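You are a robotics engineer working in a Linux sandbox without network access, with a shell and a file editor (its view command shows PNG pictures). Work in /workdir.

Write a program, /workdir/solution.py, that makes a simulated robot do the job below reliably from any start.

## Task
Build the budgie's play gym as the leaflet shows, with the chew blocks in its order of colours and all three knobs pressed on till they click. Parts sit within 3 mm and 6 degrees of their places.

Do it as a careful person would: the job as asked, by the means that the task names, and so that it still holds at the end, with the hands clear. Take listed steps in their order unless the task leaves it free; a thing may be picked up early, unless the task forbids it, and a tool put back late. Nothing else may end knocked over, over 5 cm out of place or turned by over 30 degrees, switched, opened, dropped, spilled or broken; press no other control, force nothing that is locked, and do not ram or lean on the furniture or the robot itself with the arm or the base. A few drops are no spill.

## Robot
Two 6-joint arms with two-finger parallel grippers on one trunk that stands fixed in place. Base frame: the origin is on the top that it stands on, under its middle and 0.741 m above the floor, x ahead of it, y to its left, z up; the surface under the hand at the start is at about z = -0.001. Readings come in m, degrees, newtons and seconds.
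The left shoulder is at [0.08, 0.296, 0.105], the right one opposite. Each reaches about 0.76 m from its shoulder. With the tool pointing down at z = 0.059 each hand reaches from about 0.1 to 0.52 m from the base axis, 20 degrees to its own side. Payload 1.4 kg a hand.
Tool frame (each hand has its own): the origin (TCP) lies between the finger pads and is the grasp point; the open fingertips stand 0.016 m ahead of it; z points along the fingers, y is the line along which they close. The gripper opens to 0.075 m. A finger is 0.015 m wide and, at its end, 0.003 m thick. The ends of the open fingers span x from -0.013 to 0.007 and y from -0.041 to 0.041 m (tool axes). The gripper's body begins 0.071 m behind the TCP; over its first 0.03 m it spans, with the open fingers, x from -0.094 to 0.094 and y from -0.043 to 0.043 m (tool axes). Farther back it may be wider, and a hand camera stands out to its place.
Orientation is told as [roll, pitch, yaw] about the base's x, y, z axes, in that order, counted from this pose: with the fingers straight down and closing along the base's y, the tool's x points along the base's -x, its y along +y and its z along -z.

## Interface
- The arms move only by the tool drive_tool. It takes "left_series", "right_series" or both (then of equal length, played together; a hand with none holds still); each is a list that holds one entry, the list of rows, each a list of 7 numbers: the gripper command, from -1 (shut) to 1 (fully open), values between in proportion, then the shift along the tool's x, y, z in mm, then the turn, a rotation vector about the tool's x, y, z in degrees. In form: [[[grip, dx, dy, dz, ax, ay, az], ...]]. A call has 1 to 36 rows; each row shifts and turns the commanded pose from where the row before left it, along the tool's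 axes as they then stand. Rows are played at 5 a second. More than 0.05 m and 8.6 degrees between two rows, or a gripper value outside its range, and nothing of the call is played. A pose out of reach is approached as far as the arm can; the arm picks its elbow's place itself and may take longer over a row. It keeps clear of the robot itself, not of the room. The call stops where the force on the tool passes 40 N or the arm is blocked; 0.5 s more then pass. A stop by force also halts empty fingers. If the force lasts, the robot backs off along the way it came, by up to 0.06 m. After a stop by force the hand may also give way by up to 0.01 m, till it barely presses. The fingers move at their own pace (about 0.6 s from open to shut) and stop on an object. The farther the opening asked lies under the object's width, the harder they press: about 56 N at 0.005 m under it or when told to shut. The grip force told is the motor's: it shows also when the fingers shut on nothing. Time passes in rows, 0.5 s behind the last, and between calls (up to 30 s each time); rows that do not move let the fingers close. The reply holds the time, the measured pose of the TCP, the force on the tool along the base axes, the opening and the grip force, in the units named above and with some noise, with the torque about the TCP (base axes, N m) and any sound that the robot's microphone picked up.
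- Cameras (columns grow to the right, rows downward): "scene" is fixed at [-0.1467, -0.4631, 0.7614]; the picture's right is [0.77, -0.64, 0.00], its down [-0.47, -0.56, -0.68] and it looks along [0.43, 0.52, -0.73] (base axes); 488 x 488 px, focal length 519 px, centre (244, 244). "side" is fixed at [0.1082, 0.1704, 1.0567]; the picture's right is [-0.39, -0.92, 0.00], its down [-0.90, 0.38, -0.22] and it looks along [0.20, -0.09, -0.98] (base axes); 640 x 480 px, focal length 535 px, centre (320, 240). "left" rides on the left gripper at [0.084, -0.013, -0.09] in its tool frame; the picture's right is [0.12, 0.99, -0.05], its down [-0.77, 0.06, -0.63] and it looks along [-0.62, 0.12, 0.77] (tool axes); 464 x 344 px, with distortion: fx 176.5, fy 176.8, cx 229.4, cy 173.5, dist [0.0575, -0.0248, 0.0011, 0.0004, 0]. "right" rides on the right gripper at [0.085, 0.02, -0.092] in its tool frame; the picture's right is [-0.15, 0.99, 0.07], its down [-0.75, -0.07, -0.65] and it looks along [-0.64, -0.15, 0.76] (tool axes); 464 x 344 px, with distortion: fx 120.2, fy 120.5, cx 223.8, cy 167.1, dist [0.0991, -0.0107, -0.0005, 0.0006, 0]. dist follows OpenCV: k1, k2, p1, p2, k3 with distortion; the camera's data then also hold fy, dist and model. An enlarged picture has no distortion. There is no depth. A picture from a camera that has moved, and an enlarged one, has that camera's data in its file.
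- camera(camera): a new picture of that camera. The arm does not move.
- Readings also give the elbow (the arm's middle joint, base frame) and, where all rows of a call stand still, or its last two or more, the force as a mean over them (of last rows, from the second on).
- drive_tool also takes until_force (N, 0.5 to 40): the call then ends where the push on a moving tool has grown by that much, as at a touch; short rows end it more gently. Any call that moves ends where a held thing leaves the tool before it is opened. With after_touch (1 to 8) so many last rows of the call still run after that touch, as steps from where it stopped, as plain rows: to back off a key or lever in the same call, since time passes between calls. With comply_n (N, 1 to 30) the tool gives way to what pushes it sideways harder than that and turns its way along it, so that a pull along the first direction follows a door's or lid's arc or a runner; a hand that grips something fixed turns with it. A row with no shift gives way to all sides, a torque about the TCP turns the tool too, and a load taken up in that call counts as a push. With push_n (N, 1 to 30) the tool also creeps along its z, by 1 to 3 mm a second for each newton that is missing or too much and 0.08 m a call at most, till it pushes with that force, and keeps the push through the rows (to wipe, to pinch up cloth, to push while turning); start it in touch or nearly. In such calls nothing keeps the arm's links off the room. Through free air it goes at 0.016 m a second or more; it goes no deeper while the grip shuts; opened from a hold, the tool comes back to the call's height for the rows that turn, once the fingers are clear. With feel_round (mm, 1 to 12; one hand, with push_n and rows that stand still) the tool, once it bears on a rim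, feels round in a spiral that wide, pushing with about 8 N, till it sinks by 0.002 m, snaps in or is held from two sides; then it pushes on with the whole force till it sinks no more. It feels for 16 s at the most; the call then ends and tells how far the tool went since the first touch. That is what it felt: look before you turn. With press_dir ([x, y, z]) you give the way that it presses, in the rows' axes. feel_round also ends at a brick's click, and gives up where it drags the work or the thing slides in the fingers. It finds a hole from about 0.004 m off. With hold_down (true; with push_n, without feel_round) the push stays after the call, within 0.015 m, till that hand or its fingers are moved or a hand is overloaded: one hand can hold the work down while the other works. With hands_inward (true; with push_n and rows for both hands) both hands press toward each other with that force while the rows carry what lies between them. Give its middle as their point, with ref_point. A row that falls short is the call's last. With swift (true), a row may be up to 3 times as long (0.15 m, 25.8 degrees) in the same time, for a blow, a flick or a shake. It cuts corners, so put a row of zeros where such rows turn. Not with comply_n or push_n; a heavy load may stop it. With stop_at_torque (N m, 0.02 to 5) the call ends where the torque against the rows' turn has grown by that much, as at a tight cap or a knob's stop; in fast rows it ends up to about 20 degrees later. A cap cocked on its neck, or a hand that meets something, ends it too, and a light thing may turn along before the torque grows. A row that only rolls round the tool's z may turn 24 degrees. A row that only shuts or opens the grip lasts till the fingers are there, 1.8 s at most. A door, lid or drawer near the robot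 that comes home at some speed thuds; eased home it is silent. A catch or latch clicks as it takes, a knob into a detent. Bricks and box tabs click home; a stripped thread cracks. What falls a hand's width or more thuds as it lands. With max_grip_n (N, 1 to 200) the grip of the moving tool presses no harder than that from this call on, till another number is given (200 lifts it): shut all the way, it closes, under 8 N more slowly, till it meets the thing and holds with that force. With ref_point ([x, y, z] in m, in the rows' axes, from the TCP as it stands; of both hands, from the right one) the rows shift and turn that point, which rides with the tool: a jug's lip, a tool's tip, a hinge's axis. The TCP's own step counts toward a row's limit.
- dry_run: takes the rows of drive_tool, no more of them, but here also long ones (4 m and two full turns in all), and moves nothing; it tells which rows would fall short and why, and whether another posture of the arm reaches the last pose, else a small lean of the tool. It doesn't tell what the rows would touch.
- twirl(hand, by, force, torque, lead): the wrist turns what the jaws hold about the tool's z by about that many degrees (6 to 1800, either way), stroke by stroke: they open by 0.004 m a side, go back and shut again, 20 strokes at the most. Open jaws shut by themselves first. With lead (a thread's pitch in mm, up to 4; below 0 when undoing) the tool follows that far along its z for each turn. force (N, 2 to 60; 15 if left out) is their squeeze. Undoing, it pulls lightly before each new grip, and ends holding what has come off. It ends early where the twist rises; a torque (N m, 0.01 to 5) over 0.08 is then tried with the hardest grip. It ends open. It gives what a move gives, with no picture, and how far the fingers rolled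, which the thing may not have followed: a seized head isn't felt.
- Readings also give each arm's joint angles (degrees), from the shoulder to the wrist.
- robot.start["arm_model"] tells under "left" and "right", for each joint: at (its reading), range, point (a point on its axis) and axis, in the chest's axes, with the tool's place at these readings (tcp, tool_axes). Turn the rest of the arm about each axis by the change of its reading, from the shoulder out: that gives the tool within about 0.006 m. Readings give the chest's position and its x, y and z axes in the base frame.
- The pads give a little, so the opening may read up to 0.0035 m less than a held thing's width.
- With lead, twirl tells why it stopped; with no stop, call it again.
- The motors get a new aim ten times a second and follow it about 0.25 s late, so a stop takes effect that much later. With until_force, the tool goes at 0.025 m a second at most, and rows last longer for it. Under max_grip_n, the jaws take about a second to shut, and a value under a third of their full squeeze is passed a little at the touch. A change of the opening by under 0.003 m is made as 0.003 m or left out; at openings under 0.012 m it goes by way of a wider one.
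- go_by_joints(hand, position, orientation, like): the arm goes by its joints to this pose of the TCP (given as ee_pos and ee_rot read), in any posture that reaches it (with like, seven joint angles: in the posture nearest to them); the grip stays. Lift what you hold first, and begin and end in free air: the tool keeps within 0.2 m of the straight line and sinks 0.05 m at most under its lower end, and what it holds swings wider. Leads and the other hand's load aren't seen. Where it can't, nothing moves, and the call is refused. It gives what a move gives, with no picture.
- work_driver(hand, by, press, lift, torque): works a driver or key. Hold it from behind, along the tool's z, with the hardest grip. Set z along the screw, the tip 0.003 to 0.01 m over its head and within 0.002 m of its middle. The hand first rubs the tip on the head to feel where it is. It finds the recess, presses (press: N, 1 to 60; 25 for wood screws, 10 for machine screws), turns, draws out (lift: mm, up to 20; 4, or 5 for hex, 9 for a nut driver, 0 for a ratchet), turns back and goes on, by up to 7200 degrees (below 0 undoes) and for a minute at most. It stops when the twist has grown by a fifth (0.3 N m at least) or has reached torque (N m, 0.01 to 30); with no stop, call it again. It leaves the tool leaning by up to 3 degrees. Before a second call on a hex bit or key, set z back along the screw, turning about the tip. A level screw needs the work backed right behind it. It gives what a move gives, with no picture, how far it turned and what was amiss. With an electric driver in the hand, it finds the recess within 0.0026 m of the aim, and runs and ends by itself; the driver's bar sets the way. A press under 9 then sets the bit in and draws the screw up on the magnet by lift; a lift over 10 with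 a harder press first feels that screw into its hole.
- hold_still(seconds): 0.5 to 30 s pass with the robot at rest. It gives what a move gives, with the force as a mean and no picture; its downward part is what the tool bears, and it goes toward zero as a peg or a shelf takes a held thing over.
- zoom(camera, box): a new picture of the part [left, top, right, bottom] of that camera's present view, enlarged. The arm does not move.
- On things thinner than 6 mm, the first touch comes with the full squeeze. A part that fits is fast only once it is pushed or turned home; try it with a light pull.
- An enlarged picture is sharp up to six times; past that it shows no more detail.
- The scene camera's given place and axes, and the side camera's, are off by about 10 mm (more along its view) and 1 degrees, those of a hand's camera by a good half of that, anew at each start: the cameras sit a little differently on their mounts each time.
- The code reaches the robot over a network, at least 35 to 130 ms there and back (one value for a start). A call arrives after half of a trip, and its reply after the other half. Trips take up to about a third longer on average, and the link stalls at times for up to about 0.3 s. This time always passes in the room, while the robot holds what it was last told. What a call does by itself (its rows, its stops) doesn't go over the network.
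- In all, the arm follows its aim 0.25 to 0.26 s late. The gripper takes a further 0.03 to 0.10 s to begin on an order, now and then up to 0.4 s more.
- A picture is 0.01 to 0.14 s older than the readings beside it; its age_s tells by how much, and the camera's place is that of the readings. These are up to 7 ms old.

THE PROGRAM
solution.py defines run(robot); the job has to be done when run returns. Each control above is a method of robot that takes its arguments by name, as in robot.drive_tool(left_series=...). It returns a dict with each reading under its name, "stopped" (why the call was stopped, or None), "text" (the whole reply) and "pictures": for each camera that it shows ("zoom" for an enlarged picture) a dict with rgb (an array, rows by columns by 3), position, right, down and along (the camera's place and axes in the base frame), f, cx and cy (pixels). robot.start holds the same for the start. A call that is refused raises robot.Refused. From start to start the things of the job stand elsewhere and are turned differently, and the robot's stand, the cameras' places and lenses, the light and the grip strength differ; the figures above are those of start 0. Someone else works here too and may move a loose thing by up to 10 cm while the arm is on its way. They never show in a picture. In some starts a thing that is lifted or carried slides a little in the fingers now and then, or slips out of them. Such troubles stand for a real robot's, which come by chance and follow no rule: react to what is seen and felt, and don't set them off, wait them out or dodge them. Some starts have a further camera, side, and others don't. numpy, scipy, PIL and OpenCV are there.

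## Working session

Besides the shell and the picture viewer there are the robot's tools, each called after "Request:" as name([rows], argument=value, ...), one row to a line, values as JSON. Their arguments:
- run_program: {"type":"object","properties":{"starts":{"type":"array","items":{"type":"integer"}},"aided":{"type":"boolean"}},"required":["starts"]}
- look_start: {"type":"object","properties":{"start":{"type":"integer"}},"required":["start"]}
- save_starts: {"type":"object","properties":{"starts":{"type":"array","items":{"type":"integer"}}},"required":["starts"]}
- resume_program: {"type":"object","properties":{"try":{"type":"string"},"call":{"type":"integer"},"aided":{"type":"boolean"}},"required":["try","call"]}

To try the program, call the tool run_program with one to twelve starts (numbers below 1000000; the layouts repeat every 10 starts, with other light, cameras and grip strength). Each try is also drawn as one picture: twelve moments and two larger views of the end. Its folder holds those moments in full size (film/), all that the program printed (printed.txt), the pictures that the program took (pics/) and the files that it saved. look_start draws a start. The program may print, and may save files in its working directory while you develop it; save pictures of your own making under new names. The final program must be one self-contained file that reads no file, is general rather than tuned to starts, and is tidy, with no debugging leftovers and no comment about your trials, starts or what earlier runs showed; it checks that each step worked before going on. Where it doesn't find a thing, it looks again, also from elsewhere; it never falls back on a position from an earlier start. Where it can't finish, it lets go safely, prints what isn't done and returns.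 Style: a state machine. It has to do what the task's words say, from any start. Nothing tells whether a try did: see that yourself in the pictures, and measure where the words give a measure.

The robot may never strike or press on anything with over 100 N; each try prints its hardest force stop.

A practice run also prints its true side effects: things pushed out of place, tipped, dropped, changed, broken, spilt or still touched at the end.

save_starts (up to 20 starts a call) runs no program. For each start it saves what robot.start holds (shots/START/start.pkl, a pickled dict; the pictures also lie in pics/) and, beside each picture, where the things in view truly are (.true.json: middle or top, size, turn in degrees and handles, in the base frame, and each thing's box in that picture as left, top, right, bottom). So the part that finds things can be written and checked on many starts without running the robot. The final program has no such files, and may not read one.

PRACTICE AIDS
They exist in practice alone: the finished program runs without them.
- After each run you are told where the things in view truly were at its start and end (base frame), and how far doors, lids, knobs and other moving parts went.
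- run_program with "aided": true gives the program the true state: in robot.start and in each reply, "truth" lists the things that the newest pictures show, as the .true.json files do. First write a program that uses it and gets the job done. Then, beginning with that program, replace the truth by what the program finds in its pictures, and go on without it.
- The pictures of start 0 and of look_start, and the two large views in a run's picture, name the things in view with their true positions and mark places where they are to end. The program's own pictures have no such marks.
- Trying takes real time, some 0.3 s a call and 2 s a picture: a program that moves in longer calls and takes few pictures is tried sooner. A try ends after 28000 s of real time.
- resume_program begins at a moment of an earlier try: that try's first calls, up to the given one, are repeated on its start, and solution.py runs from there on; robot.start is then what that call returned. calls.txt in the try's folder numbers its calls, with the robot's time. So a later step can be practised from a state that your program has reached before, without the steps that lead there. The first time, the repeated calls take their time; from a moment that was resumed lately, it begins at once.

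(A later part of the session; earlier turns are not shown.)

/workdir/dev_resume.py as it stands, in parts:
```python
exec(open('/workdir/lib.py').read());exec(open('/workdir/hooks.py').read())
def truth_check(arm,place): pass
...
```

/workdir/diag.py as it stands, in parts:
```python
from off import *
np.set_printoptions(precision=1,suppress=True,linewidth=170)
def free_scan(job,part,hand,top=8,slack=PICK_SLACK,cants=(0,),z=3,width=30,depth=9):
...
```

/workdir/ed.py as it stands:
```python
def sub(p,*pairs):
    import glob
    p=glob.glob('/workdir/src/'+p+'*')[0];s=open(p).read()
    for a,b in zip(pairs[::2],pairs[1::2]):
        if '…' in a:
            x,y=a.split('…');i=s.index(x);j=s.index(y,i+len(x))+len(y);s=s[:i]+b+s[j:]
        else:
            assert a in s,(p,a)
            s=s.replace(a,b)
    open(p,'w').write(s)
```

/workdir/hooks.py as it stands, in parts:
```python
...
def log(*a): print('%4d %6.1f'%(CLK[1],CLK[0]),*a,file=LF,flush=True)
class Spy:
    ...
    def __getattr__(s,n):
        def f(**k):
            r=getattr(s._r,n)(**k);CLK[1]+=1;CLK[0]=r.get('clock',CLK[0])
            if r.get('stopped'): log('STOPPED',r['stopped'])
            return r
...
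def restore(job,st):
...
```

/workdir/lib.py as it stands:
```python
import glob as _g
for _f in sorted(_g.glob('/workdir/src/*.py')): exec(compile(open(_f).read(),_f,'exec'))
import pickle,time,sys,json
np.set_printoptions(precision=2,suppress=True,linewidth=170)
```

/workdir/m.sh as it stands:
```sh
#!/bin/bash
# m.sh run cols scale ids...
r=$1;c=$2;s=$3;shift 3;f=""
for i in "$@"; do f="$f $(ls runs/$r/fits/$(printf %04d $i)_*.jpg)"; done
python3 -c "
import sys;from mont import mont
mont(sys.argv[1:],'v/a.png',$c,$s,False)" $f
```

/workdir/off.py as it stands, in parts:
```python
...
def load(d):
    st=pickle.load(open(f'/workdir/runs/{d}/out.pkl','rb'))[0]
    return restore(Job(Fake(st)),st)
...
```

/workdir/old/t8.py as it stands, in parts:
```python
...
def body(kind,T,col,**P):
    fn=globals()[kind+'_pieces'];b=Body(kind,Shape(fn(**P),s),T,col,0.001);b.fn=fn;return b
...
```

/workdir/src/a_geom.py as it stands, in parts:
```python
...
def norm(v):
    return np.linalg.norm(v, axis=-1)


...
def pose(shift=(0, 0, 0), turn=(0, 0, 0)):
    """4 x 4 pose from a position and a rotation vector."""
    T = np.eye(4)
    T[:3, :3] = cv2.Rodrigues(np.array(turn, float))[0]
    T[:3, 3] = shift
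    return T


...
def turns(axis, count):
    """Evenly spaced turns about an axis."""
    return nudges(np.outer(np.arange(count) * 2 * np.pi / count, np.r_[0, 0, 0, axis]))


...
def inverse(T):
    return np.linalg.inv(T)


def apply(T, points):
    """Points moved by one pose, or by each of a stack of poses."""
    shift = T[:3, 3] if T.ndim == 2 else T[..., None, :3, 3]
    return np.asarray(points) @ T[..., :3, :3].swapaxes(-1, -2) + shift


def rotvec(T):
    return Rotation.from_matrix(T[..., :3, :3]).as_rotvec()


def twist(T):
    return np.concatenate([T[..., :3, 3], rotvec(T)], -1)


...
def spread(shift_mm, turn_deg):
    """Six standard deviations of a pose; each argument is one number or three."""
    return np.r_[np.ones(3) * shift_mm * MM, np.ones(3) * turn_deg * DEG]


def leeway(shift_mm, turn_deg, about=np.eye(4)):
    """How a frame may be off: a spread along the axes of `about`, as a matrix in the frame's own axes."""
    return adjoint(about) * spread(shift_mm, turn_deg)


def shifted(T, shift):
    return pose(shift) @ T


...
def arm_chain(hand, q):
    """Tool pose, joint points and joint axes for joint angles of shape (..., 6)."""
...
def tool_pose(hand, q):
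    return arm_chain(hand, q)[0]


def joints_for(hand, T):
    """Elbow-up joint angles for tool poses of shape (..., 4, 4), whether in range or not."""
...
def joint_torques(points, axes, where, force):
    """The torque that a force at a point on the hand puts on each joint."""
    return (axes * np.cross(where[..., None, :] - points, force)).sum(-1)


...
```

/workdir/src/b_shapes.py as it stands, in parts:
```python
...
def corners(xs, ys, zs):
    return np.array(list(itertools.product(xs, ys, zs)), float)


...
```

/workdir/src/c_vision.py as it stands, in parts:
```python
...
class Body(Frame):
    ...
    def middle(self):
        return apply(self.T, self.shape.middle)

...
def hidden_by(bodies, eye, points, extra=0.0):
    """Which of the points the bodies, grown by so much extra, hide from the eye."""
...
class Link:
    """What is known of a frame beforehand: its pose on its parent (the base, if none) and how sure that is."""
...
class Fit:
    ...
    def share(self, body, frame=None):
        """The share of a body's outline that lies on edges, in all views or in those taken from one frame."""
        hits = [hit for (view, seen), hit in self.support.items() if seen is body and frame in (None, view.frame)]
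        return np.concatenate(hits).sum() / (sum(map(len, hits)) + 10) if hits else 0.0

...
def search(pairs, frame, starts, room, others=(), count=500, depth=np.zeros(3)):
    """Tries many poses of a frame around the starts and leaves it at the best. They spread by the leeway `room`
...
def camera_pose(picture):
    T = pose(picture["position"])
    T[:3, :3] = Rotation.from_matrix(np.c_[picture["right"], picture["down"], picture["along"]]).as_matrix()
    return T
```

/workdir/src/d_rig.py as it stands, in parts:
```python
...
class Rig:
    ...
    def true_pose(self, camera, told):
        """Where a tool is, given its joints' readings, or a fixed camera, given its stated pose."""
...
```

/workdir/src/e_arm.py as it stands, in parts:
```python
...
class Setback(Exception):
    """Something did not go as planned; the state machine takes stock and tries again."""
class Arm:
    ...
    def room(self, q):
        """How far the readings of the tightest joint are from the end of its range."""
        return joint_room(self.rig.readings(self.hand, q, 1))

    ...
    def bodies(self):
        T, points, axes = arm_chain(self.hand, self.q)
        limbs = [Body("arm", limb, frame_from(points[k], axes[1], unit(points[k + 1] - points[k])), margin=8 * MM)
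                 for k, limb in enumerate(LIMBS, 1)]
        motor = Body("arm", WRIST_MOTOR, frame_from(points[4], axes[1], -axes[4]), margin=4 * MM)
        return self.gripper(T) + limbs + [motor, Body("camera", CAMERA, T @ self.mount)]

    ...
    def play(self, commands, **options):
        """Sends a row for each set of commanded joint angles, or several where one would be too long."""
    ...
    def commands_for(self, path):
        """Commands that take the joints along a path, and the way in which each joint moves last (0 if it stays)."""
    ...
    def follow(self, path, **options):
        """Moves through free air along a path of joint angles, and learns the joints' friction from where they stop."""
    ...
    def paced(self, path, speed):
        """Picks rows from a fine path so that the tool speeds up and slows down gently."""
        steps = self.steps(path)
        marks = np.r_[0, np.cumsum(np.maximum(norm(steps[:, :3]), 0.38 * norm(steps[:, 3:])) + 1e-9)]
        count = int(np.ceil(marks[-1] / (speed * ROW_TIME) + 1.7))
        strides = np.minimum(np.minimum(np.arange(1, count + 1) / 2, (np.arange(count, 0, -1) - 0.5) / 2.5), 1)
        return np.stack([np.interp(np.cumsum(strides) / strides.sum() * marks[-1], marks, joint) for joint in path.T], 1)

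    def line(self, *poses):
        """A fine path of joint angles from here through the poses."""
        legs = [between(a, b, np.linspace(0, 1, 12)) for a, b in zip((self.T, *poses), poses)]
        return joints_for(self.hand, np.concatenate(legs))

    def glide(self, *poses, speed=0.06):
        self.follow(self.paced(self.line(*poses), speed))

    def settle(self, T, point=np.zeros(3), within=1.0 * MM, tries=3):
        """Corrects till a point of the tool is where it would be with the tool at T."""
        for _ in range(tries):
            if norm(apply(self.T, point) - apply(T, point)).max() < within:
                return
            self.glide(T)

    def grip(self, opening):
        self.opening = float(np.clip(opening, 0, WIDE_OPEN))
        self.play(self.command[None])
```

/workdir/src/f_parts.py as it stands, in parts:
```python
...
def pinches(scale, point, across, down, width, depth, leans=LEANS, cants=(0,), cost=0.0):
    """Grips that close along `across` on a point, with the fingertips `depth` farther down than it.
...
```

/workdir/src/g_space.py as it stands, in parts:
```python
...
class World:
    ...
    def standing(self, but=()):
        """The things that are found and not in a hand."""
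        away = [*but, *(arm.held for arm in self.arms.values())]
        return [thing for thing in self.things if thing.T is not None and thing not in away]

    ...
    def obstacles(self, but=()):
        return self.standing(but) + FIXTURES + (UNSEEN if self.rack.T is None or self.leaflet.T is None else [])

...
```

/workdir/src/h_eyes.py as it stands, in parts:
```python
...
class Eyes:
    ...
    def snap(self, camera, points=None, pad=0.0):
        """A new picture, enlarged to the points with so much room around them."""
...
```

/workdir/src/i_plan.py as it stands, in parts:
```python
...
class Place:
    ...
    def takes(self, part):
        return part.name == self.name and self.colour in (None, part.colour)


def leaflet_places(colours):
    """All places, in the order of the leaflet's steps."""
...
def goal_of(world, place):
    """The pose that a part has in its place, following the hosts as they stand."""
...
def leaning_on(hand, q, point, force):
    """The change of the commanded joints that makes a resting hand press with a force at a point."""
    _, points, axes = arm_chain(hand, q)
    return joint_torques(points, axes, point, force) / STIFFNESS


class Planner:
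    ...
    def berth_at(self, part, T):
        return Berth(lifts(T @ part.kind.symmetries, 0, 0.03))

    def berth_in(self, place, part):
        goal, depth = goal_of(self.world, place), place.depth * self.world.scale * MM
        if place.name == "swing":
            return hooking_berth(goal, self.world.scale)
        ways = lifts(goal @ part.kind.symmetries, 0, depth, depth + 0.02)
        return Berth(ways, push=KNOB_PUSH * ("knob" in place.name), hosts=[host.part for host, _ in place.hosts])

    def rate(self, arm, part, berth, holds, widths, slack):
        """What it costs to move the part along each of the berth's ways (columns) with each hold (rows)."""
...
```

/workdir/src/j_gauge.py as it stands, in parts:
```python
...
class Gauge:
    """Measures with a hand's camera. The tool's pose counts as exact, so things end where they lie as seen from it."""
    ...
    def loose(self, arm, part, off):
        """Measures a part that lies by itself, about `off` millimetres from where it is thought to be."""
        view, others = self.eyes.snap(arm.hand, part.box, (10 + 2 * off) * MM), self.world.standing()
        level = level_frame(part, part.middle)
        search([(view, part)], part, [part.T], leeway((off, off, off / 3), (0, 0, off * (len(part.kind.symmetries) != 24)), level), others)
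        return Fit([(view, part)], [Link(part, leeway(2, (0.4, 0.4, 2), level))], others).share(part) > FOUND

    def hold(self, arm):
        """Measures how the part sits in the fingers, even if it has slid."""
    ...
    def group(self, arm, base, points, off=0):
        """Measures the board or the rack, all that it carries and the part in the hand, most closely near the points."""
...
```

View /workdir/v/a.png

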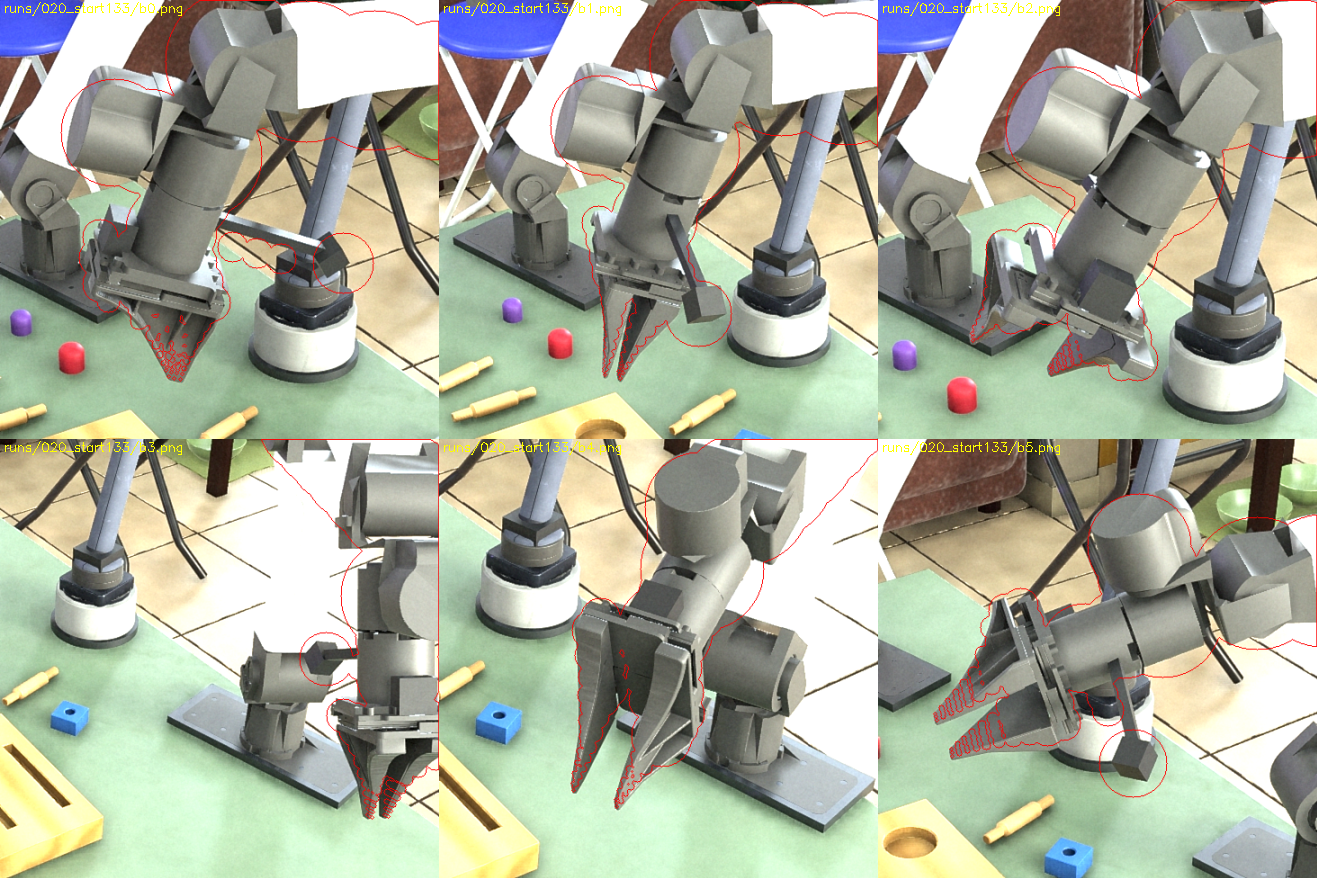

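```bash
cd /workdir && python3 - <<'E'
from ed import sub
sub('a',"from dataclasses import dataclass, field\n","from dataclasses import dataclass, field\nfrom enum import Enum, auto\n",
"def wrap(angle):",'''def offset(T, goal, point=np.zeros(3)):
    """How a pose is off its goal, along the base axes: the shift of one of its points, and the turn."""
    return np.r_[apply(T, point) - apply(goal, point), rotvec(T @ inverse(goal))]


def wrap(angle):''',
"def weight_torques(",'''def jacobian(hand, q, point):
    """How a point on the hand shifts and turns (rows) as each joint turns (columns)."""
    _, points, axes = arm_chain(hand, q)
    return np.c_[np.cross(axes, point - points), axes].T


def weight_torques(''')
sub('b',"[(-44, 0, -105, 34, 0), (-44, 0, -135, 34, 0)] + [(x, 0, -104, 12, 0) for x in (5, 25, 45)]",
"[(-44, 0, -105, 34, 0), (-44, 0, -135, 34, 0), (-86, 0, -96, 17, 0)] + [(x, 0, x / 5 - 120, 10, 0) for x in (0, 20, 40, 60)]")
sub('e',"[*apply(self.mount, -0.013 * Z), 0.024, 0]","[*apply(self.mount, -0.011 * Z), 0.022, 0]",
"[[0], [0.04], [0.065]]","[[0], [0.04], [0.068]]","0.045, 0.038, 0.038]","0.045, 0.04, 0.04]",
"    def settle(self…self.glide(T)\n",
'''    def lean(self, rest, point, forces, rows=2):
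        """Presses with one force after another at a point of the tool, which rests at the commanded joints `rest`."""
        stops = [self.command, *(rest + leaning_on(self.hand, self.q, point, force) for force in forces)]
        self.play(np.vstack([np.linspace(a, b, rows + 1)[1:] for a, b in zip(stops, stops[1:])]))

    def relax(self):
        """Stops pressing on whatever the tool touches."""
        for _ in range(1 + (np.abs(self.command - self.reading).max() > 4 * DEG)):
            self.play(np.linspace(self.command, self.reading + self.sag, 4)[1:])
''')
sub('i',"def leaning_on(…/ STIFFNESS\n\n\n","")
sub('a',"def jacobian(",'''def leaning_on(hand, q, point, force):
    """The change of the commanded joints that makes a resting hand press with a force at a point."""
    _, points, axes = arm_chain(hand, q)
    return joint_torques(points, axes, point, force) / STIFFNESS


def jacobian(''')
sub('f',"*(pinches(s, point, way * Y, -Z, 9.8, 14, every_lean) for way in ways for point in ((32, 0, 62), (8, 0, 40))),",
"*(pinches(s, (33, 0, 66), way * Y, -Z, 9.8, 10, every_lean) for way in ways),")
sub('g',"            seeds = np.vstack([seeds, *(posture","            seeds = np.vstack([seeds, *exits, *(posture",
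"        def clear(q, care):","""        exits = [joints_for(arm.hand, shifted(tool_pose(arm.hand, ends), up * Z) @ pose(-back * Z))
                 for up, back in itertools.product((0, 0.025, 0.06), repeat=2) if up + back]

        def clear(q, care):""","obstacles, True))\n\n        exits","obstacles, True))\n        exits")
sub('i',"    hosts: list = field(default_factory=list)\n\n\ndef lifts","\n\ndef lifts",", hosts=[host.part for host, _ in place.hosts])",")")
E
cat > src/k_fitter.py <<'E'


# ---------------------------------------------------------------- handling parts

HOVER, ENTRY = 0.0045, 0.007
SHOULDER_JOINT, FINE_JOINTS = 1, [1, 3, 4, 5]
WIGGLE = turns(Z, 6)[:, :3, 0]


class Fitter:
    def __init__(self, gauge, planner):
        self.gauge, self.planner, self.world = gauge, planner, gauge.world

    def vantage(self, arm, T):
        """Joint angles a little way back from a tool pose, with the hand as clear of things as it can be."""
        ups, backs = corners((0, 0.015, 0.03), (0.03, 0.045, 0.06), [0]).T[:2]
        q = joints_for(arm.hand, np.array([shifted(T, up * Z) @ pose(-back * Z) for up, back in zip(ups, backs)]))
        gaps = self.world.gaps(arm, q, arm.opening, self.world.obstacles())[0]
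        return q[np.argmax(np.minimum(gaps, 0.022) - 0.1 * ups - 0.05 * backs - (arm.room(q) < DEG))]

    def sight(self, arm, part, off):
        """Measures a part that is about to be picked up."""
        expected = part.T
        if not (self.gauge.group(arm, part.base, part.box, off).share(part) > 0.5 if part.base else self.gauge.loose(arm, part, off)):
            part.T = expected
            raise Lost(part.base or part)
        moved = offset(part.T, expected, part.shape.middle)
        log('  moved',moved/spread(1,1))
        if norm(moved[:3]) > 14 * MM or norm(moved[3:]) > 10 * DEG:
            raise Setback(f"the {part.name} has moved")

    def pick(self, plan):
        arm, part, to_tool = plan.arm, plan.part, inverse(plan.hold)
        arm.opening = plan.grip.width + PICK_SLACK
        self.world.go(arm, self.vantage(arm, part.T @ to_tool))
        self.sight(arm, part, 6)
        arm.glide(part.T @ to_tool @ pose(-STANDOFF * Z), part.T @ to_tool)
        self.sight(arm, part, 1.5)
        for _ in range(3):
            if norm(offset(arm.T, part.T @ to_tool)[:3]) > 1.6 * MM:
                arm.glide(part.T @ to_tool)
        log('  settled',twist(inverse(part.T@to_tool)@arm.T)/spread(1,1))
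        arm.grip(0)
        log('  width %.1f of %.1f'%(arm.width*1e3,plan.grip.width*1e3))
        if abs(arm.width + MM - plan.grip.width) > 3 * MM:
            arm.grip(plan.grip.width + PICK_SLACK)
            raise Setback(f"the fingers missed the {part.name}")
        arm.held, arm.hold, part.base, part.seat = part, plan.hold, None, None
        arm.glide(shifted(arm.T, plan.rise * Z))
        self.check_hold(arm)

    def check_hold(self, arm):
        before = arm.hold
        if not self.gauge.hold(arm):
            raise Setback(f"the {arm.held.name} is not seen in the fingers")
        log('  hold',twist(arm.hold@inverse(before))/spread(1,1))
        return norm(rotvec(arm.hold @ inverse(before))) < 4 * DEG

    def costs(self, arm, berth):
        return self.planner.rate(arm, arm.held, berth, arm.hold[None], np.array([arm.width]), RELEASE_SLACK)[0]

    def carry(self, arm, berth):
        """Takes the held part to the outer end of the berth's best way, and returns that way's number."""
        for _ in range(3):
            costs = self.costs(arm, berth)
            if not np.isfinite(costs).any():
                break
            self.world.go(arm, joints_for(arm.hand, berth.ways[costs.argmin(), -1] @ inverse(arm.hold)))
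            if self.check_hold(arm):
                return costs.argmin()
        raise Setback(f"the {arm.held.name} sits badly in the fingers")

    def look(self, arm, place, number, off=0):
        """Measures the held part against its place, and returns the way to it."""
        part = arm.held
        points = apply(shifted(goal_of(self.world, place), place.depth * self.world.scale * MM * Z), part.shape.box)
        if "post" in place.name:
            points[:, 2] = np.minimum(points[:, 2], points[:, 2].min() + 0.03)
        else:
            points = np.vstack([points, part.box])
        fit = self.gauge.group(arm, self.world.board, points, off)
        if fit.share(self.world.board) < 0.55:
            raise Lost(self.world.board)
        if fit.share(part) < 0.5:
            self.check_hold(arm)
        way = self.planner.berth_in(place, part).ways[number]
        log('  seen',offset(part.T,way[0])/spread(1,1),TRUE(part))
        return way

    def trim(self, arm, mouth):
        """The turns of the shoulder and the wrist that bring the held part to a pose, and by how much
        it would miss if the shoulder alone turned."""
        part = arm.held
        foot = np.r_[part.middle[:2], part.box[:, 2].min()]
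        levers = np.r_[1, 1, 1, 0.02, 0.02, 0.7 * norm((part.box - foot)[:, :2]).max()]
        wanted = -offset(part.T, mouth, apply(inverse(part.T), foot)) * levers
        J, change = jacobian(arm.hand, arm.q, foot) * levers[:, None], np.zeros(6)
        change[FINE_JOINTS] = np.linalg.lstsq(J[:, FINE_JOINTS], wanted, rcond=None)[0]
        return change, norm((wanted - J[:, SHOULDER_JOINT] * wanted[2] / J[2, SHOULDER_JOINT])[[0, 1, 5]])

    def dip(self, arm, q, distance):
        """The joint angles with the shoulder alone turned till the held part is so much lower."""
        return q - np.eye(6)[SHOULDER_JOINT] * distance / jacobian(arm.hand, q, arm.held.middle)[2, SHOULDER_JOINT]

    def aim(self, arm, place, number, way, bias):
        """Lines the part up just over its place. The big joints move in jerks, so the wrist makes the last corrections."""
        for attempt in range(5):
            hover = self.dip(arm, joints_for(arm.hand, shifted(way[1], bias) @ inverse(arm.hold)), -HOVER)
            for _ in range(2):
                if np.any(np.abs(hover - arm.q)[:3] > 0.45 * DEG) or arm.held.T[2, 3] < way[1, 2, 3] + 1.5 * MM:
                    arm.glide(tool_pose(arm.hand, hover))
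            for _ in range(4 if attempt else 0):
                change, miss = self.trim(arm, shifted(way[1], bias))
                if miss > 0.5 * MM:
                    arm.follow((arm.q + change * (np.arange(6) > 2))[None])
            way = self.look(arm, place, number)
            log('  miss %.2f'%(1e3*self.trim(arm, shifted(way[1], bias))[1]))
            if self.trim(arm, shifted(way[1], bias))[1] < (0.55 + 0.15 * attempt) * MM:
                break
        return way

    def enter(self, arm, way):
        """Lowers the part into the mouth of its place, rocking it lightly if it stays on the rim."""
        part = arm.held
        commands = arm.commands_for(np.linspace(arm.q, self.dip(arm, arm.q, part.T[2, 3] - way[1, 2, 3] + ENTRY), 5)[1:])[0]
        arm.play(commands)
        log('  entered',offset(part.T,way[1])/spread(1,1))
        if part.T[2, 3] > way[1, 2, 3] - 3 * MM:
            arm.lean(commands[-1], part.middle, [*(1.5 * WIGGLE - Z), *(2.2 * WIGGLE - Z), -Z], 1)
            log('  rocked',offset(part.T,way[1])/spread(1,1))
        return part.T[2, 3] < way[1, 2, 3] - 3 * MM

    def push_home(self, arm, place, number, way):
        """Slides the part down to its seat, and tells whether it got there."""
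        part = arm.held
        seat = shifted(way[0], offset(part.T, way[0])[:3] * [0.5, 0.5, 0])
        commands = arm.commands_for(arm.paced(arm.line(seat @ inverse(arm.hold)), 0.04))[0]
        arm.play(commands)
        log('  down',offset(part.T,way[0])/spread(1,1))
        for push, rock in ((3, 0), (7, 1.5), (14, 2)):
            arm.lean(commands[-1], part.middle, [*(rock * WIGGLE[:6 * bool(rock)] - push * Z), -push * Z])
            log('  pushed',offset(part.T,way[0])/spread(1,1))
            arm.relax()
            if -self.look(arm, place, number)[0, 2, 3] + part.T[2, 3] < 2 * MM:
                return True
        return False

    def press_on(self, arm, place, number, way):
        """Presses a knob that sits on its pin harder and harder, and tells whether it clicked."""
        part, clicked = arm.held, "click" in arm.reply["text"]
        arm.relax()
        way = self.look(arm, place, number)
        if norm(offset(part.T, way[1])[:2]) > 2 * MM or part.T[2, 3] > way[1, 2, 3] - 2 * MM:
            return False
        rest = arm.command
        for push in range(6, 40, 4):
            if not clicked:
                arm.lean(rest, part.middle, [-push * Z], 3)
                clicked = "click" in arm.reply["text"]
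                log('  pushed',push,offset(part.T,way[0])/spread(1,1),arm.reply[arm.hand+'_contact_force'],TRUE(part),arm.reply['text'][-150:] if clicked else '')
        arm.relax()
        self.look(arm, place, number)
        return clicked

    def insert(self, arm, place):
        part = arm.held
        number = self.carry(arm, self.planner.berth_in(place, part))
        way = self.look(arm, place, number, 4)
        for bias in (0 * Z, 0 * Z, *(1.5 * MM * turns(Z, 4)[[0, 2, 1, 3], :3, 0])):
            way = self.aim(arm, place, number, way, bias)
            if self.enter(arm, way) and (self.press_on if "knob" in place.name else self.push_home)(arm, place, number, way):
                return self.leave(arm, place, number)
            arm.glide(shifted(arm.T, (way[1, 2, 3] + HOVER - part.T[2, 3]) * Z))
        raise Setback(f"the {part.name} would not go in")

    def hang(self, arm, place):
        """Brings the swing's hooks round the beam and lets it down."""
        number = self.carry(arm, self.planner.berth_in(place, arm.held))
        way = self.look(arm, place, number, 4)
        for stages in ([6], [5, 4], [3], [2], [1, 0]):
            arm.glide(*way[stages] @ inverse(arm.hold), speed=0.05)
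            way = self.look(arm, place, number)
            log('  stage',stages,offset(arm.held.T,way[stages[-1]],0.086*Z)/spread(1,1))
        self.leave(arm, place, number)

    def let_go(self, arm):
        arm.held = None
        arm.grip(arm.width + RELEASE_SLACK + MM)
        arm.glide(arm.T @ pose(-STANDOFF * Z), tool_pose(arm.hand, self.vantage(arm, arm.T)))

    def leave(self, arm, place, number):
        """Lets go of a part in its place and checks that it stays there."""
        part, board = arm.held, self.world.board
        goal = goal_of(self.world, place) @ part.kind.symmetries[number % len(part.kind.symmetries)]
        host = place.hosts[0][0].part if len(place.hosts) == 1 else board
        self.let_go(arm)
        part.T, part.base, place.part = goal, board, part
        part.seat = Link(part, PLAY.get(part.name, SNUG), host)
        self.gauge.group(arm, board, part.box)
        log('  sits',offset(part.T,host.T@part.seat.mean)/spread(1,1),TRUE(part))

    def set_down(self, arm, spots):
        """Lays the held part on the table at the first of the spots that suits the way it is held."""
        part = arm.held
        berth = next((berth for T in spots if self.costs(arm, berth := self.planner.berth_at(part, T)).min() < 8), None)
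        if berth is None:
            raise Setback(f"there is no room to lay down the {part.name}")
        T = berth.ways[self.carry(arm, berth), 0]
        commands = arm.commands_for(arm.paced(arm.line(T @ inverse(arm.hold)), 0.04))[0]
        arm.play(commands)
        arm.lean(commands[-1], part.middle, [-1.5 * Z])
        arm.relax()
        part.T = T
        self.let_go(arm)
E
python3 - <<'E'
from ed import sub
sub('e',"class Arm:",'''class Lost(Setback):
    def __init__(self, thing):
        super().__init__(f"the {thing.name} is not where it was")
        self.thing = thing


class Arm:''')
sub('i',"    stopover: np.ndarray = None\n","    stopover: np.ndarray = None\n    rise: float = 0.03\n")
E
cat >> hooks.py <<'E'
NM={'play gym board':'board','top beam':'beam','yellow swing':'swing','ladder rung':'rung','treat cup':'cup'}
DEV={}
def TRUE(part):
    tr=DEV.get('truth');w=DEV['job'].world
    if not tr: return ''
    tb=[t for t in tr if t['name']=='play gym board']
    if not tb: return ''
    B=pose(tb[0]['centre'],Z*tb[0]['yaw']*DEG)@pose(-15*w.scale*MM*Z)
    mine=apply(inverse(w.board.T),part.middle)
    c=[(apply(inverse(B),t['centre'])-mine,t['tilt']) for t in tr if NM.get(t['name'],t['name'])==part.name or t['name']=='%s chew %s'%(part.colour,part.name)]
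    if not c: return ''
    e,tilt=min(c,key=lambda e:norm(e[0]))
    return 'T%s %s'%((w.board.T[:3,:3]@e*1e3).round(0),tilt)
E
python3 - <<'E'
s=open('/workdir/hooks.py').read()
s=s.replace("            if r.get('stopped')","            if r.get('truth'): DEV['truth']=r['truth']\n            if r.get('sound') or 'heard' in r['text']: log('SOUND',r.get('sound'),r['text'][-100:])\n            if r.get('stopped')").replace("precision=2","precision=1")
open('/workdir/hooks.py','w').write(s)
E
cat > solution.py <<'E'
exec(open('/workdir/lib.py').read());exec(open('/workdir/hooks.py').read())
def run(robot):
    st=pickle.load(open('/workdir/runs/016_start%s/out.pkl'%os.getcwd().split('start')[-1],'rb'))[0]
    spy=Spy(robot);spy.start['pictures']=st['lenses']
    DEV['job']=job=restore(Job(spy),st);w=job.world;P=Planner(w);F=Fitter(Gauge(job.eyes),P)
    places=leaflet_places(job.order)
    for pl in places:
      while not pl.part:
        plan=min((P.plan(p,P.berth_in(pl,p),0) for p in w.parts if pl.takes(p) and p.base is not w.board),key=lambda p:p.cost)
        log('PLACE',pl.name,plan.arm.hand,plan.cost)
        F.pick(plan)
        if plan.stopover is not None: F.set_down(plan.arm,[plan.stopover])
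        else: (F.hang if pl.name=='swing' else F.insert)(plan.arm,pl)
E
```

```text
(no output)
```

Request:
resume_program(try="016_start133", call=118, aided=true)

```text
start 133: the program crashed; ended at 288 s after 90 calls; force stops 0; side effects: gym side1 is still touched; picture: runs/021_start133/film.png
truly, at the start (base frame, m): play gym board middle [0.349, 0.093, 0.007], turned -106.0 degrees; swing post middle [0.55, 0.273, 0.099], turned -58.0 degrees; swing post middle [0.567, 0.334, 0.099], turned 131.0 degrees; top beam middle [0.329, 0.441, -0.003], turned 154.0 degrees; yellow swing middle [0.379, -0.319, 0.001], turned -123.0 degrees; ladder side middle [0.511, 0.35, 0.048], turned 75.0 degrees; ladder side middle [0.46, 0.364, 0.048], turned 75.0 degrees; ladder rung middle [0.161, 0.037, -0.002], turned -90.0 degrees; ladder rung middle [0.293, -0.122, -0.002], turned -106.0 degrees; ladder rung middle [0.287, -0.186, -0.002], turned -93.0 degrees; chew post middle [0.584, 0.396, 0.059], turned 7.0 degrees; blue chew block middle [0.181, 0.112, 0.0], turned 104.0 degrees; orange chew block middle [0.24, -0.318, 0.0], turned 58.0 degrees; green chew block middle [0.299, -0.253, 0.0], turned -96.0 degrees; pink chew block middle [0.49, 0.062, 0.0], turned -105.0 degrees; treat cup middle [0.514, 0.152, 0.009], turned 24.0 degrees
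truly, at the end (base frame, m): play gym board middle [0.349, 0.093, 0.007], turned -106.0 degrees; swing post middle [0.55, 0.273, 0.099], turned -58.0 degrees; swing post middle [0.567, 0.334, 0.099], turned 131.0 degrees; top beam middle [0.329, 0.441, -0.003], turned 154.0 degrees; yellow swing middle [0.379, -0.319, 0.001], turned -123.0 degrees; ladder side middle [0.511, 0.35, 0.048], turned 75.0 degrees; ladder side middle [0.363, 0.148, 0.066], turned -107.0 degrees; ladder rung middle [0.161, 0.037, -0.002], turned -90.0 degrees; ladder rung middle [0.293, -0.122, -0.002], turned -106.0 degrees; ladder rung middle [0.287, -0.186, -0.002], turned -93.0 degrees; chew post middle [0.584, 0.396, 0.059], turned 7.0 degrees; blue chew block middle [0.181, 0.112, 0.0], turned 104.0 degrees; orange chew block middle [0.24, -0.318, 0.0], turned 58.0 degrees; green chew block middle [0.299, -0.253, 0.0], turned -96.0 degrees; pink chew block middle [0.49, 0.062, 0.0], turned -105.0 degrees; treat cup middle [0.514, 0.152, 0.009], turned 24.0 degrees
Traceback (most recent call last):
  File "solution.py", line 13, in run
    else: (F.hang if pl.name=='swing' else F.insert)(plan.arm,pl)
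          ~~~~~~~~~~~~~~~~~~~~~~~~~~~~~~~~~~~~~~~~~~^^^^^^^^^^^^^
  File "/workdir/src/k_fitter.py", line 174, in insert
    raise Setback(f"the {part.name} would not go in")
<run_path>.Setback: the ladder side would not go in
```

```bash
cd /workdir && cat > lg.sh <<'E'
#!/bin/bash
# lg.sh run [from to] : compact log
sed -n "${2:-1},${3:-\$}p" runs/$1*/log.txt | cut -c13- | sed 's/  */ /g;s/\[ /[/g;s/ \]/]/g;s/^ //;s/ group / /' | awk '/^fit/{printf "%s; ",$0;next}{print}'
E
chmod +x lg.sh; ./lg.sh 021 | head -50; ./m.sh 021_start133 2 1.3 10 11
```

```text
PLACE ladder side left 1.2283330107050985
fit 1 ra80 si77 si82 po0 po88 po87; moved [-0.86 -3.15 -1.79 -0.36 -0.01 -0.01]
fit 2 ra78 si75 si82 po0 po87 po77; moved [-0.45 2.37 -0.31 0.07 0.04 0.22]
settled [0.41 0.3 0.58 -0.03 0.14 0.12]
width 9.9 of 10.4
fit 3 hold si68; fit 4 hold si82; fit 5 hold si81; hold [-1.08 -0.07 -1.33 0.25 -0.76 -0.1]
fit 6 hold si68; fit 7 hold si71; fit 8 hold si63; hold [-0.27 0.24 0.28 -2.33 0.26 -0.33]
fit 9 bo96 si69; seen [0.97 0.69 29.99 -0.09 -1.4 0.91] T[0. 0. -1.] 1
fit 10 bo91 si70; seen [-0.1 -1.54 16.46 -0.58 -0.85 -0.14] T[-0. 0. -0.] 1
miss 1.39
fit 11 bo94 si71; seen [1.35 -0.13 14.78 -0.38 -0.61 0.1] T[0. -0. -0.] 2
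miss 0.92
fit 12 bo92 si73; seen [0.82 -0.54 14.39 -0.58 -0.57 0.2] T[-0. 0. -1.] 2
miss 0.58
entered [-1.13 0.23 -0.73 -0.41 0.12 0.21]
rocked [-1.01 0.19 -0.81 -0.35 0.29 0.14]
fit 13 bo92 si72; seen [1.22 1.43 14.83 -0.27 -0.3 0.29] T[0. 0. -0.] 2
miss 1.87
fit 14 bo93 si73; seen [0.98 -0.1 15.25 -0.68 -0.48 -0.29] T[-1. -0. -1.] 2
miss 0.54
entered [-0.02 0.02 -1.07 -0.45 0.14 -0.24]
rocked [-0.27 -0.2 -1.06 -0.42 0.22 0.02]
fit 15 bo88 si71; seen [3.34 0.82 14.99 -0.15 -0.56 0.3] T[0. -0. -1.] 2
miss 1.76
fit 16 bo89 si71; seen [3.04 -0.01 15.65 -0.25 -1.1 -0.01] T[-0. -0. -0.] 1
miss 0.99
fit 17 bo91 si70; seen [1.72 -0.86 16.05 -0.22 -0.35 -0.36] T[-0. -0. -1.] 2
miss 0.70
entered [-0.08 -1.43 0.27 0.08 0.82 -0.25]
rocked [-0.19 -1.61 0.01 -0.01 0.85 0.06]
fit 18 bo96 si69; seen [-0.78 2.77 15.02 0.35 -0.34 0.18] T[0. -1. -1.] 2
miss 3.08
fit 19 bo92 si69; seen [-0.67 -0.41 15.9 -0.73 -0.51 0.21] T[0. -0. -0.] 2
miss 0.22
entered [-1.72 -0.3 -1.12 -0.4 0.18 0.2]
rocked [-1.87 -0.49 -1.17 -0.49 0.21 0.4]
fit 20 bo91 si68; seen [0.46 0.6 16.76 -0.3 -0.57 -0.18] T[-0. 0. -0.] 1
miss 0.56
fit 21 bo91 si68; seen [1.11 1.78 16.34 0.11 -0.9 -0.09] T[-0. 0. -1.] 2
miss 0.82
fit 22 bo90 si68; seen [1. 1.5 16.39 0.13 -0.91 0.25] T[-0. -0. -1.] 2
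miss 0.55
entered [0.52 1.05 0.02 0.29 -0.37 0.26]
rocked [0.37 0.8 -0.23 0.24 -0.25 0.42]
fit 23 bo91 si71; seen [0.13 -1.14 15.26 -0.33 -0.4 -0.06] T[-1. -0. -1.] 2
miss 0.81
fit 24 bo93 si72; seen [1.1 -2.2 15.43 -0.61 -0.82 -0.03] T[-0. -0. -1.] 1
miss 0.64
entered [0.83 -2.16 -1.18 -0.33 -0.3 -0.07]
rocked [1.76 -1.26 -2.41 -0.05 -0.41 0.33]
```

View /workdir/v/a.png

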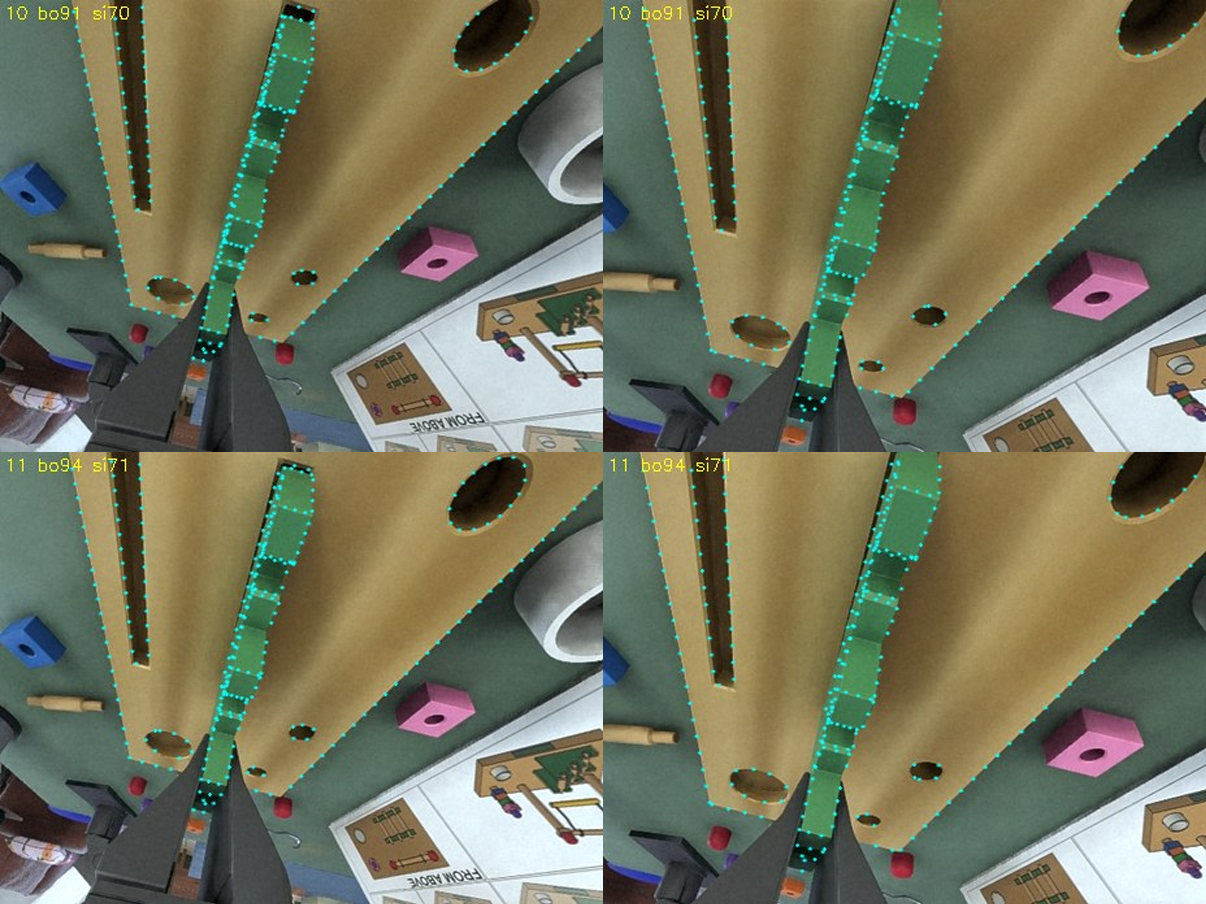

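```bash
cd /workdir && cat > src/j_gauge.py <<'E'


# ---------------------------------------------------------------- measuring at close range

def levelled(T, z):
    return pose((*T[:2, 3], z), np.arctan2(T[1, 0], T[0, 0]) * Z)


def level_frame(body, point):
    """Level axes at a point, told in a body's frame."""
    return inverse(body.T) @ pose(point)


def grip_link(arm):
    """How a held part may sit: it can slide and swivel between the pads, and a bar can also roll."""
    room = leeway((1.2, 0.3, 1.2), (0.35, 1.5, 0.35), inverse(arm.hold))
    roll = np.r_[0, 0, 0, X] * 3 * DEG * (arm.held.name in ("beam", "swing"))
    slid = twist(inverse(arm.T) @ arm.held.T @ inverse(arm.first_hold)) * [1, 0, 1, 0, 1, 0]
    return Link(arm.held, np.linalg.cholesky(room @ room.T + np.outer(roll, roll)), mean=arm.T @ pose(slid[:3], slid[3:]) @ arm.first_hold)


class Gauge:
    """Measures with a hand's camera. The tool's pose counts as exact, so things end where they lie as seen from it."""

    def __init__(self, eyes):
        self.eyes, self.world = eyes, eyes.world
        self.stances = {}

    def loose(self, arm, part, off):
        """Measures a part that lies by itself, about `off` millimetres from where it is thought to be."""
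        view, others = self.eyes.snap(arm.hand, part.box, (10 + 2 * off) * MM), self.world.standing()
        level = level_frame(part, part.middle)
        turn = 1 if abs(part.T[2, 2]) < 0.9 or len(part.kind.symmetries) < 24 else 0.01
        search([(view, part)], part, [part.T], leeway((off, off, off / 3), (0, 0, off * turn), level), others)
        return Fit([(view, part)], [Link(part, leeway(2, (0.4, 0.4, 2 * turn), level))], others).share(part) > FOUND

    def hold(self, arm):
        """Measures how the part sits in the fingers, even if it has slid."""
        part, others = arm.held, self.world.standing()
        view, best = self.eyes.snap(arm.hand, part.box, 0.02), (0.5, None)
        for slide, swivel in ((0, 0), (2, 3), (6, 10), (12, 30)):
            if slide:
                search([(view, part)], part, [arm.T @ arm.hold], leeway((slide, 0, slide), (0, swivel, 0), inverse(arm.hold)), others)
            share = Fit([(view, part)], [grip_link(arm)], others).share(part)
            best = max(best, (share - slide / 200, part.T), key=lambda entry: entry[0])
            if best[0] > 0.8:
                break
        if best[1] is not None:
            arm.hold = inverse(arm.T) @ best[1]
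        part.T = arm.T @ arm.hold
        return best[1] is not None

    def second_views(self, points, others):
        """Close pictures of points over the board by those fixed cameras that can see them, each with its camera's link."""
        board, eyes = self.world.board, self.eyes
        for camera in eyes.fixed:
            frame, T = eyes.frames[camera], eyes.fixed_pose(camera)
            arms = [body for arm in self.world.arms.values() for body in arm.bodies()]
            if camera in self.world.rig.sightings and hidden_by(arms + FIXTURES, T[:3, 3], points).mean() < 0.6:
                view = eyes.snap(camera, points, 0.04)
                frame.T = board.T @ self.stances.get(camera, inverse(self.world.rig.board) @ T)
                yield view, Link(frame, leeway(2, 0.3, level_frame(frame, points.mean(0))), board)

    def group(self, arm, base, points, off=0):
        """Measures the board or the rack, all that it carries and the part in the hand, most closely near the points."""
        world, held = self.world, [arm.held] if arm.held else []
        views = [self.eyes.snap(arm.hand, base.box, 0.02), self.eyes.snap(arm.hand, points, 0.015)]
        riders, level, others = world.riders(base), level_frame(base, points.mean(0)), world.standing() + held
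        if arm.held:
            arm.held.T = arm.T @ arm.hold
        if off:
            search([(views[0], body) for body in (base, *riders)], base, [base.T], leeway((off, off, 2), (0.4, 0.4, off / 3), level), others, 300)
        links = [Link(base, leeway((3, 3, 2), (0.5, 0.5, 1), level), mean=levelled(base.T, world.rig.table))]
        links += [part.seat for part in riders] + [grip_link(arm) for _ in held]
        for view, link in self.second_views(points, others) if base is world.board else ():
            views.append(view)
            links.append(link)
        fit = Fit(list(itertools.product(views, (base, *riders, *held))), links, others, (0.6, 0.3, 0.1, 0))
        if arm.held:
            arm.hold = inverse(arm.T) @ arm.held.T
        return fit
E
python3 - <<'E'
from ed import sub
sub('h',"(self.rig.true_pose(camera, camera_pose(self.lenses[camera])), UPRIGHT)","(self.fixed_pose(camera), UPRIGHT)",
"    def raw_pixels(","""    def fixed_pose(self, camera):
        return self.rig.true_pose(camera, camera_pose(self.lenses[camera]))

    def raw_pixels(""")
sub('e',"self.held, self.hold = None, None","self.held, self.hold, self.first_hold = None, None, None")
sub('k',"arm.held, arm.hold, part.base, part.seat = part, plan.hold, None, None","arm.held, arm.hold, arm.first_hold, part.base, part.seat = part, plan.hold, plan.hold, None, None",
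"arm.lean(commands[-1], part.middle, [*(1.5 * WIGGLE - Z), *(2.2 * WIGGLE - Z), -Z], 1)","arm.lean(commands[-1], part.middle, [*(2 * WIGGLE), *(3 * WIGGLE - 2 * Z), -Z], 1)")
E
sed -i 's/precision=2/precision=1/' hooks.py; grep -n printopt hooks.py
```

```text
(no output)
```

Request:
resume_program(try="016_start133", call=118, aided=true)

```text
start 133: the program crashed; ended at 654 s after 486 calls; force stops 0; side effects: gym spike is still touched; picture: runs/022_start133/film.png
truly, at the start (base frame, m): play gym board middle [0.349, 0.093, 0.007], turned -106.0 degrees; swing post middle [0.55, 0.273, 0.099], turned -58.0 degrees; swing post middle [0.567, 0.334, 0.099], turned 131.0 degrees; top beam middle [0.329, 0.441, -0.003], turned 154.0 degrees; yellow swing middle [0.379, -0.319, 0.001], turned -123.0 degrees; ladder side middle [0.511, 0.35, 0.048], turned 75.0 degrees; ladder side middle [0.46, 0.364, 0.048], turned 75.0 degrees; ladder rung middle [0.161, 0.037, -0.002], turned -90.0 degrees; ladder rung middle [0.293, -0.122, -0.002], turned -106.0 degrees; ladder rung middle [0.287, -0.186, -0.002], turned -93.0 degrees; chew post middle [0.584, 0.396, 0.059], turned 7.0 degrees; blue chew block middle [0.181, 0.112, 0.0], turned 104.0 degrees; orange chew block middle [0.24, -0.318, 0.0], turned 58.0 degrees; green chew block middle [0.299, -0.253, 0.0], turned -96.0 degrees; pink chew block middle [0.49, 0.062, 0.0], turned -105.0 degrees; treat cup middle [0.514, 0.152, 0.009], turned 24.0 degrees
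truly, at the end (base frame, m): play gym board middle [0.349, 0.093, 0.007], turned -106.0 degrees; swing post middle [0.551, 0.273, 0.099], turned -58.0 degrees; swing post middle [0.567, 0.335, 0.099], turned 131.0 degrees; top beam middle [0.329, 0.441, -0.003], turned 154.0 degrees; yellow swing middle [0.379, -0.319, 0.001], turned -123.0 degrees; ladder side middle [0.3, 0.167, 0.054], turned -106.0 degrees; ladder side middle [0.361, 0.15, 0.054], turned -106.0 degrees; ladder rung middle [0.321, 0.121, 0.092], turned 74.0 degrees; ladder rung middle [0.341, 0.195, 0.041], turned -106.0 degrees; ladder rung middle [0.331, 0.158, 0.067], turned -106.0 degrees; chew post middle [0.365, -0.022, 0.087], turned -24.0 degrees; blue chew block middle [0.181, 0.112, 0.0], turned 104.0 degrees; orange chew block middle [0.24, -0.318, 0.0], turned 58.0 degrees; green chew block middle [0.299, -0.253, 0.0], turned -96.0 degrees; pink chew block middle [0.49, 0.062, 0.0], turned -105.0 degrees; treat cup middle [0.514, 0.152, 0.009], turned 24.0 degrees
Traceback (most recent call last):
  File "solution.py", line 13, in run
    else: (F.hang if pl.name=='swing' else F.insert)(plan.arm,pl)
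          ~~~~~~~~~~~~~~~~~~~~~~~~~~~~~~~~~~~~~~~~~~^^^^^^^^^^^^^
  File "/workdir/src/k_fitter.py", line 174, in insert
    raise Setback(f"the {part.name} would not go in")
<run_path>.Setback: the chew post would not go in
```

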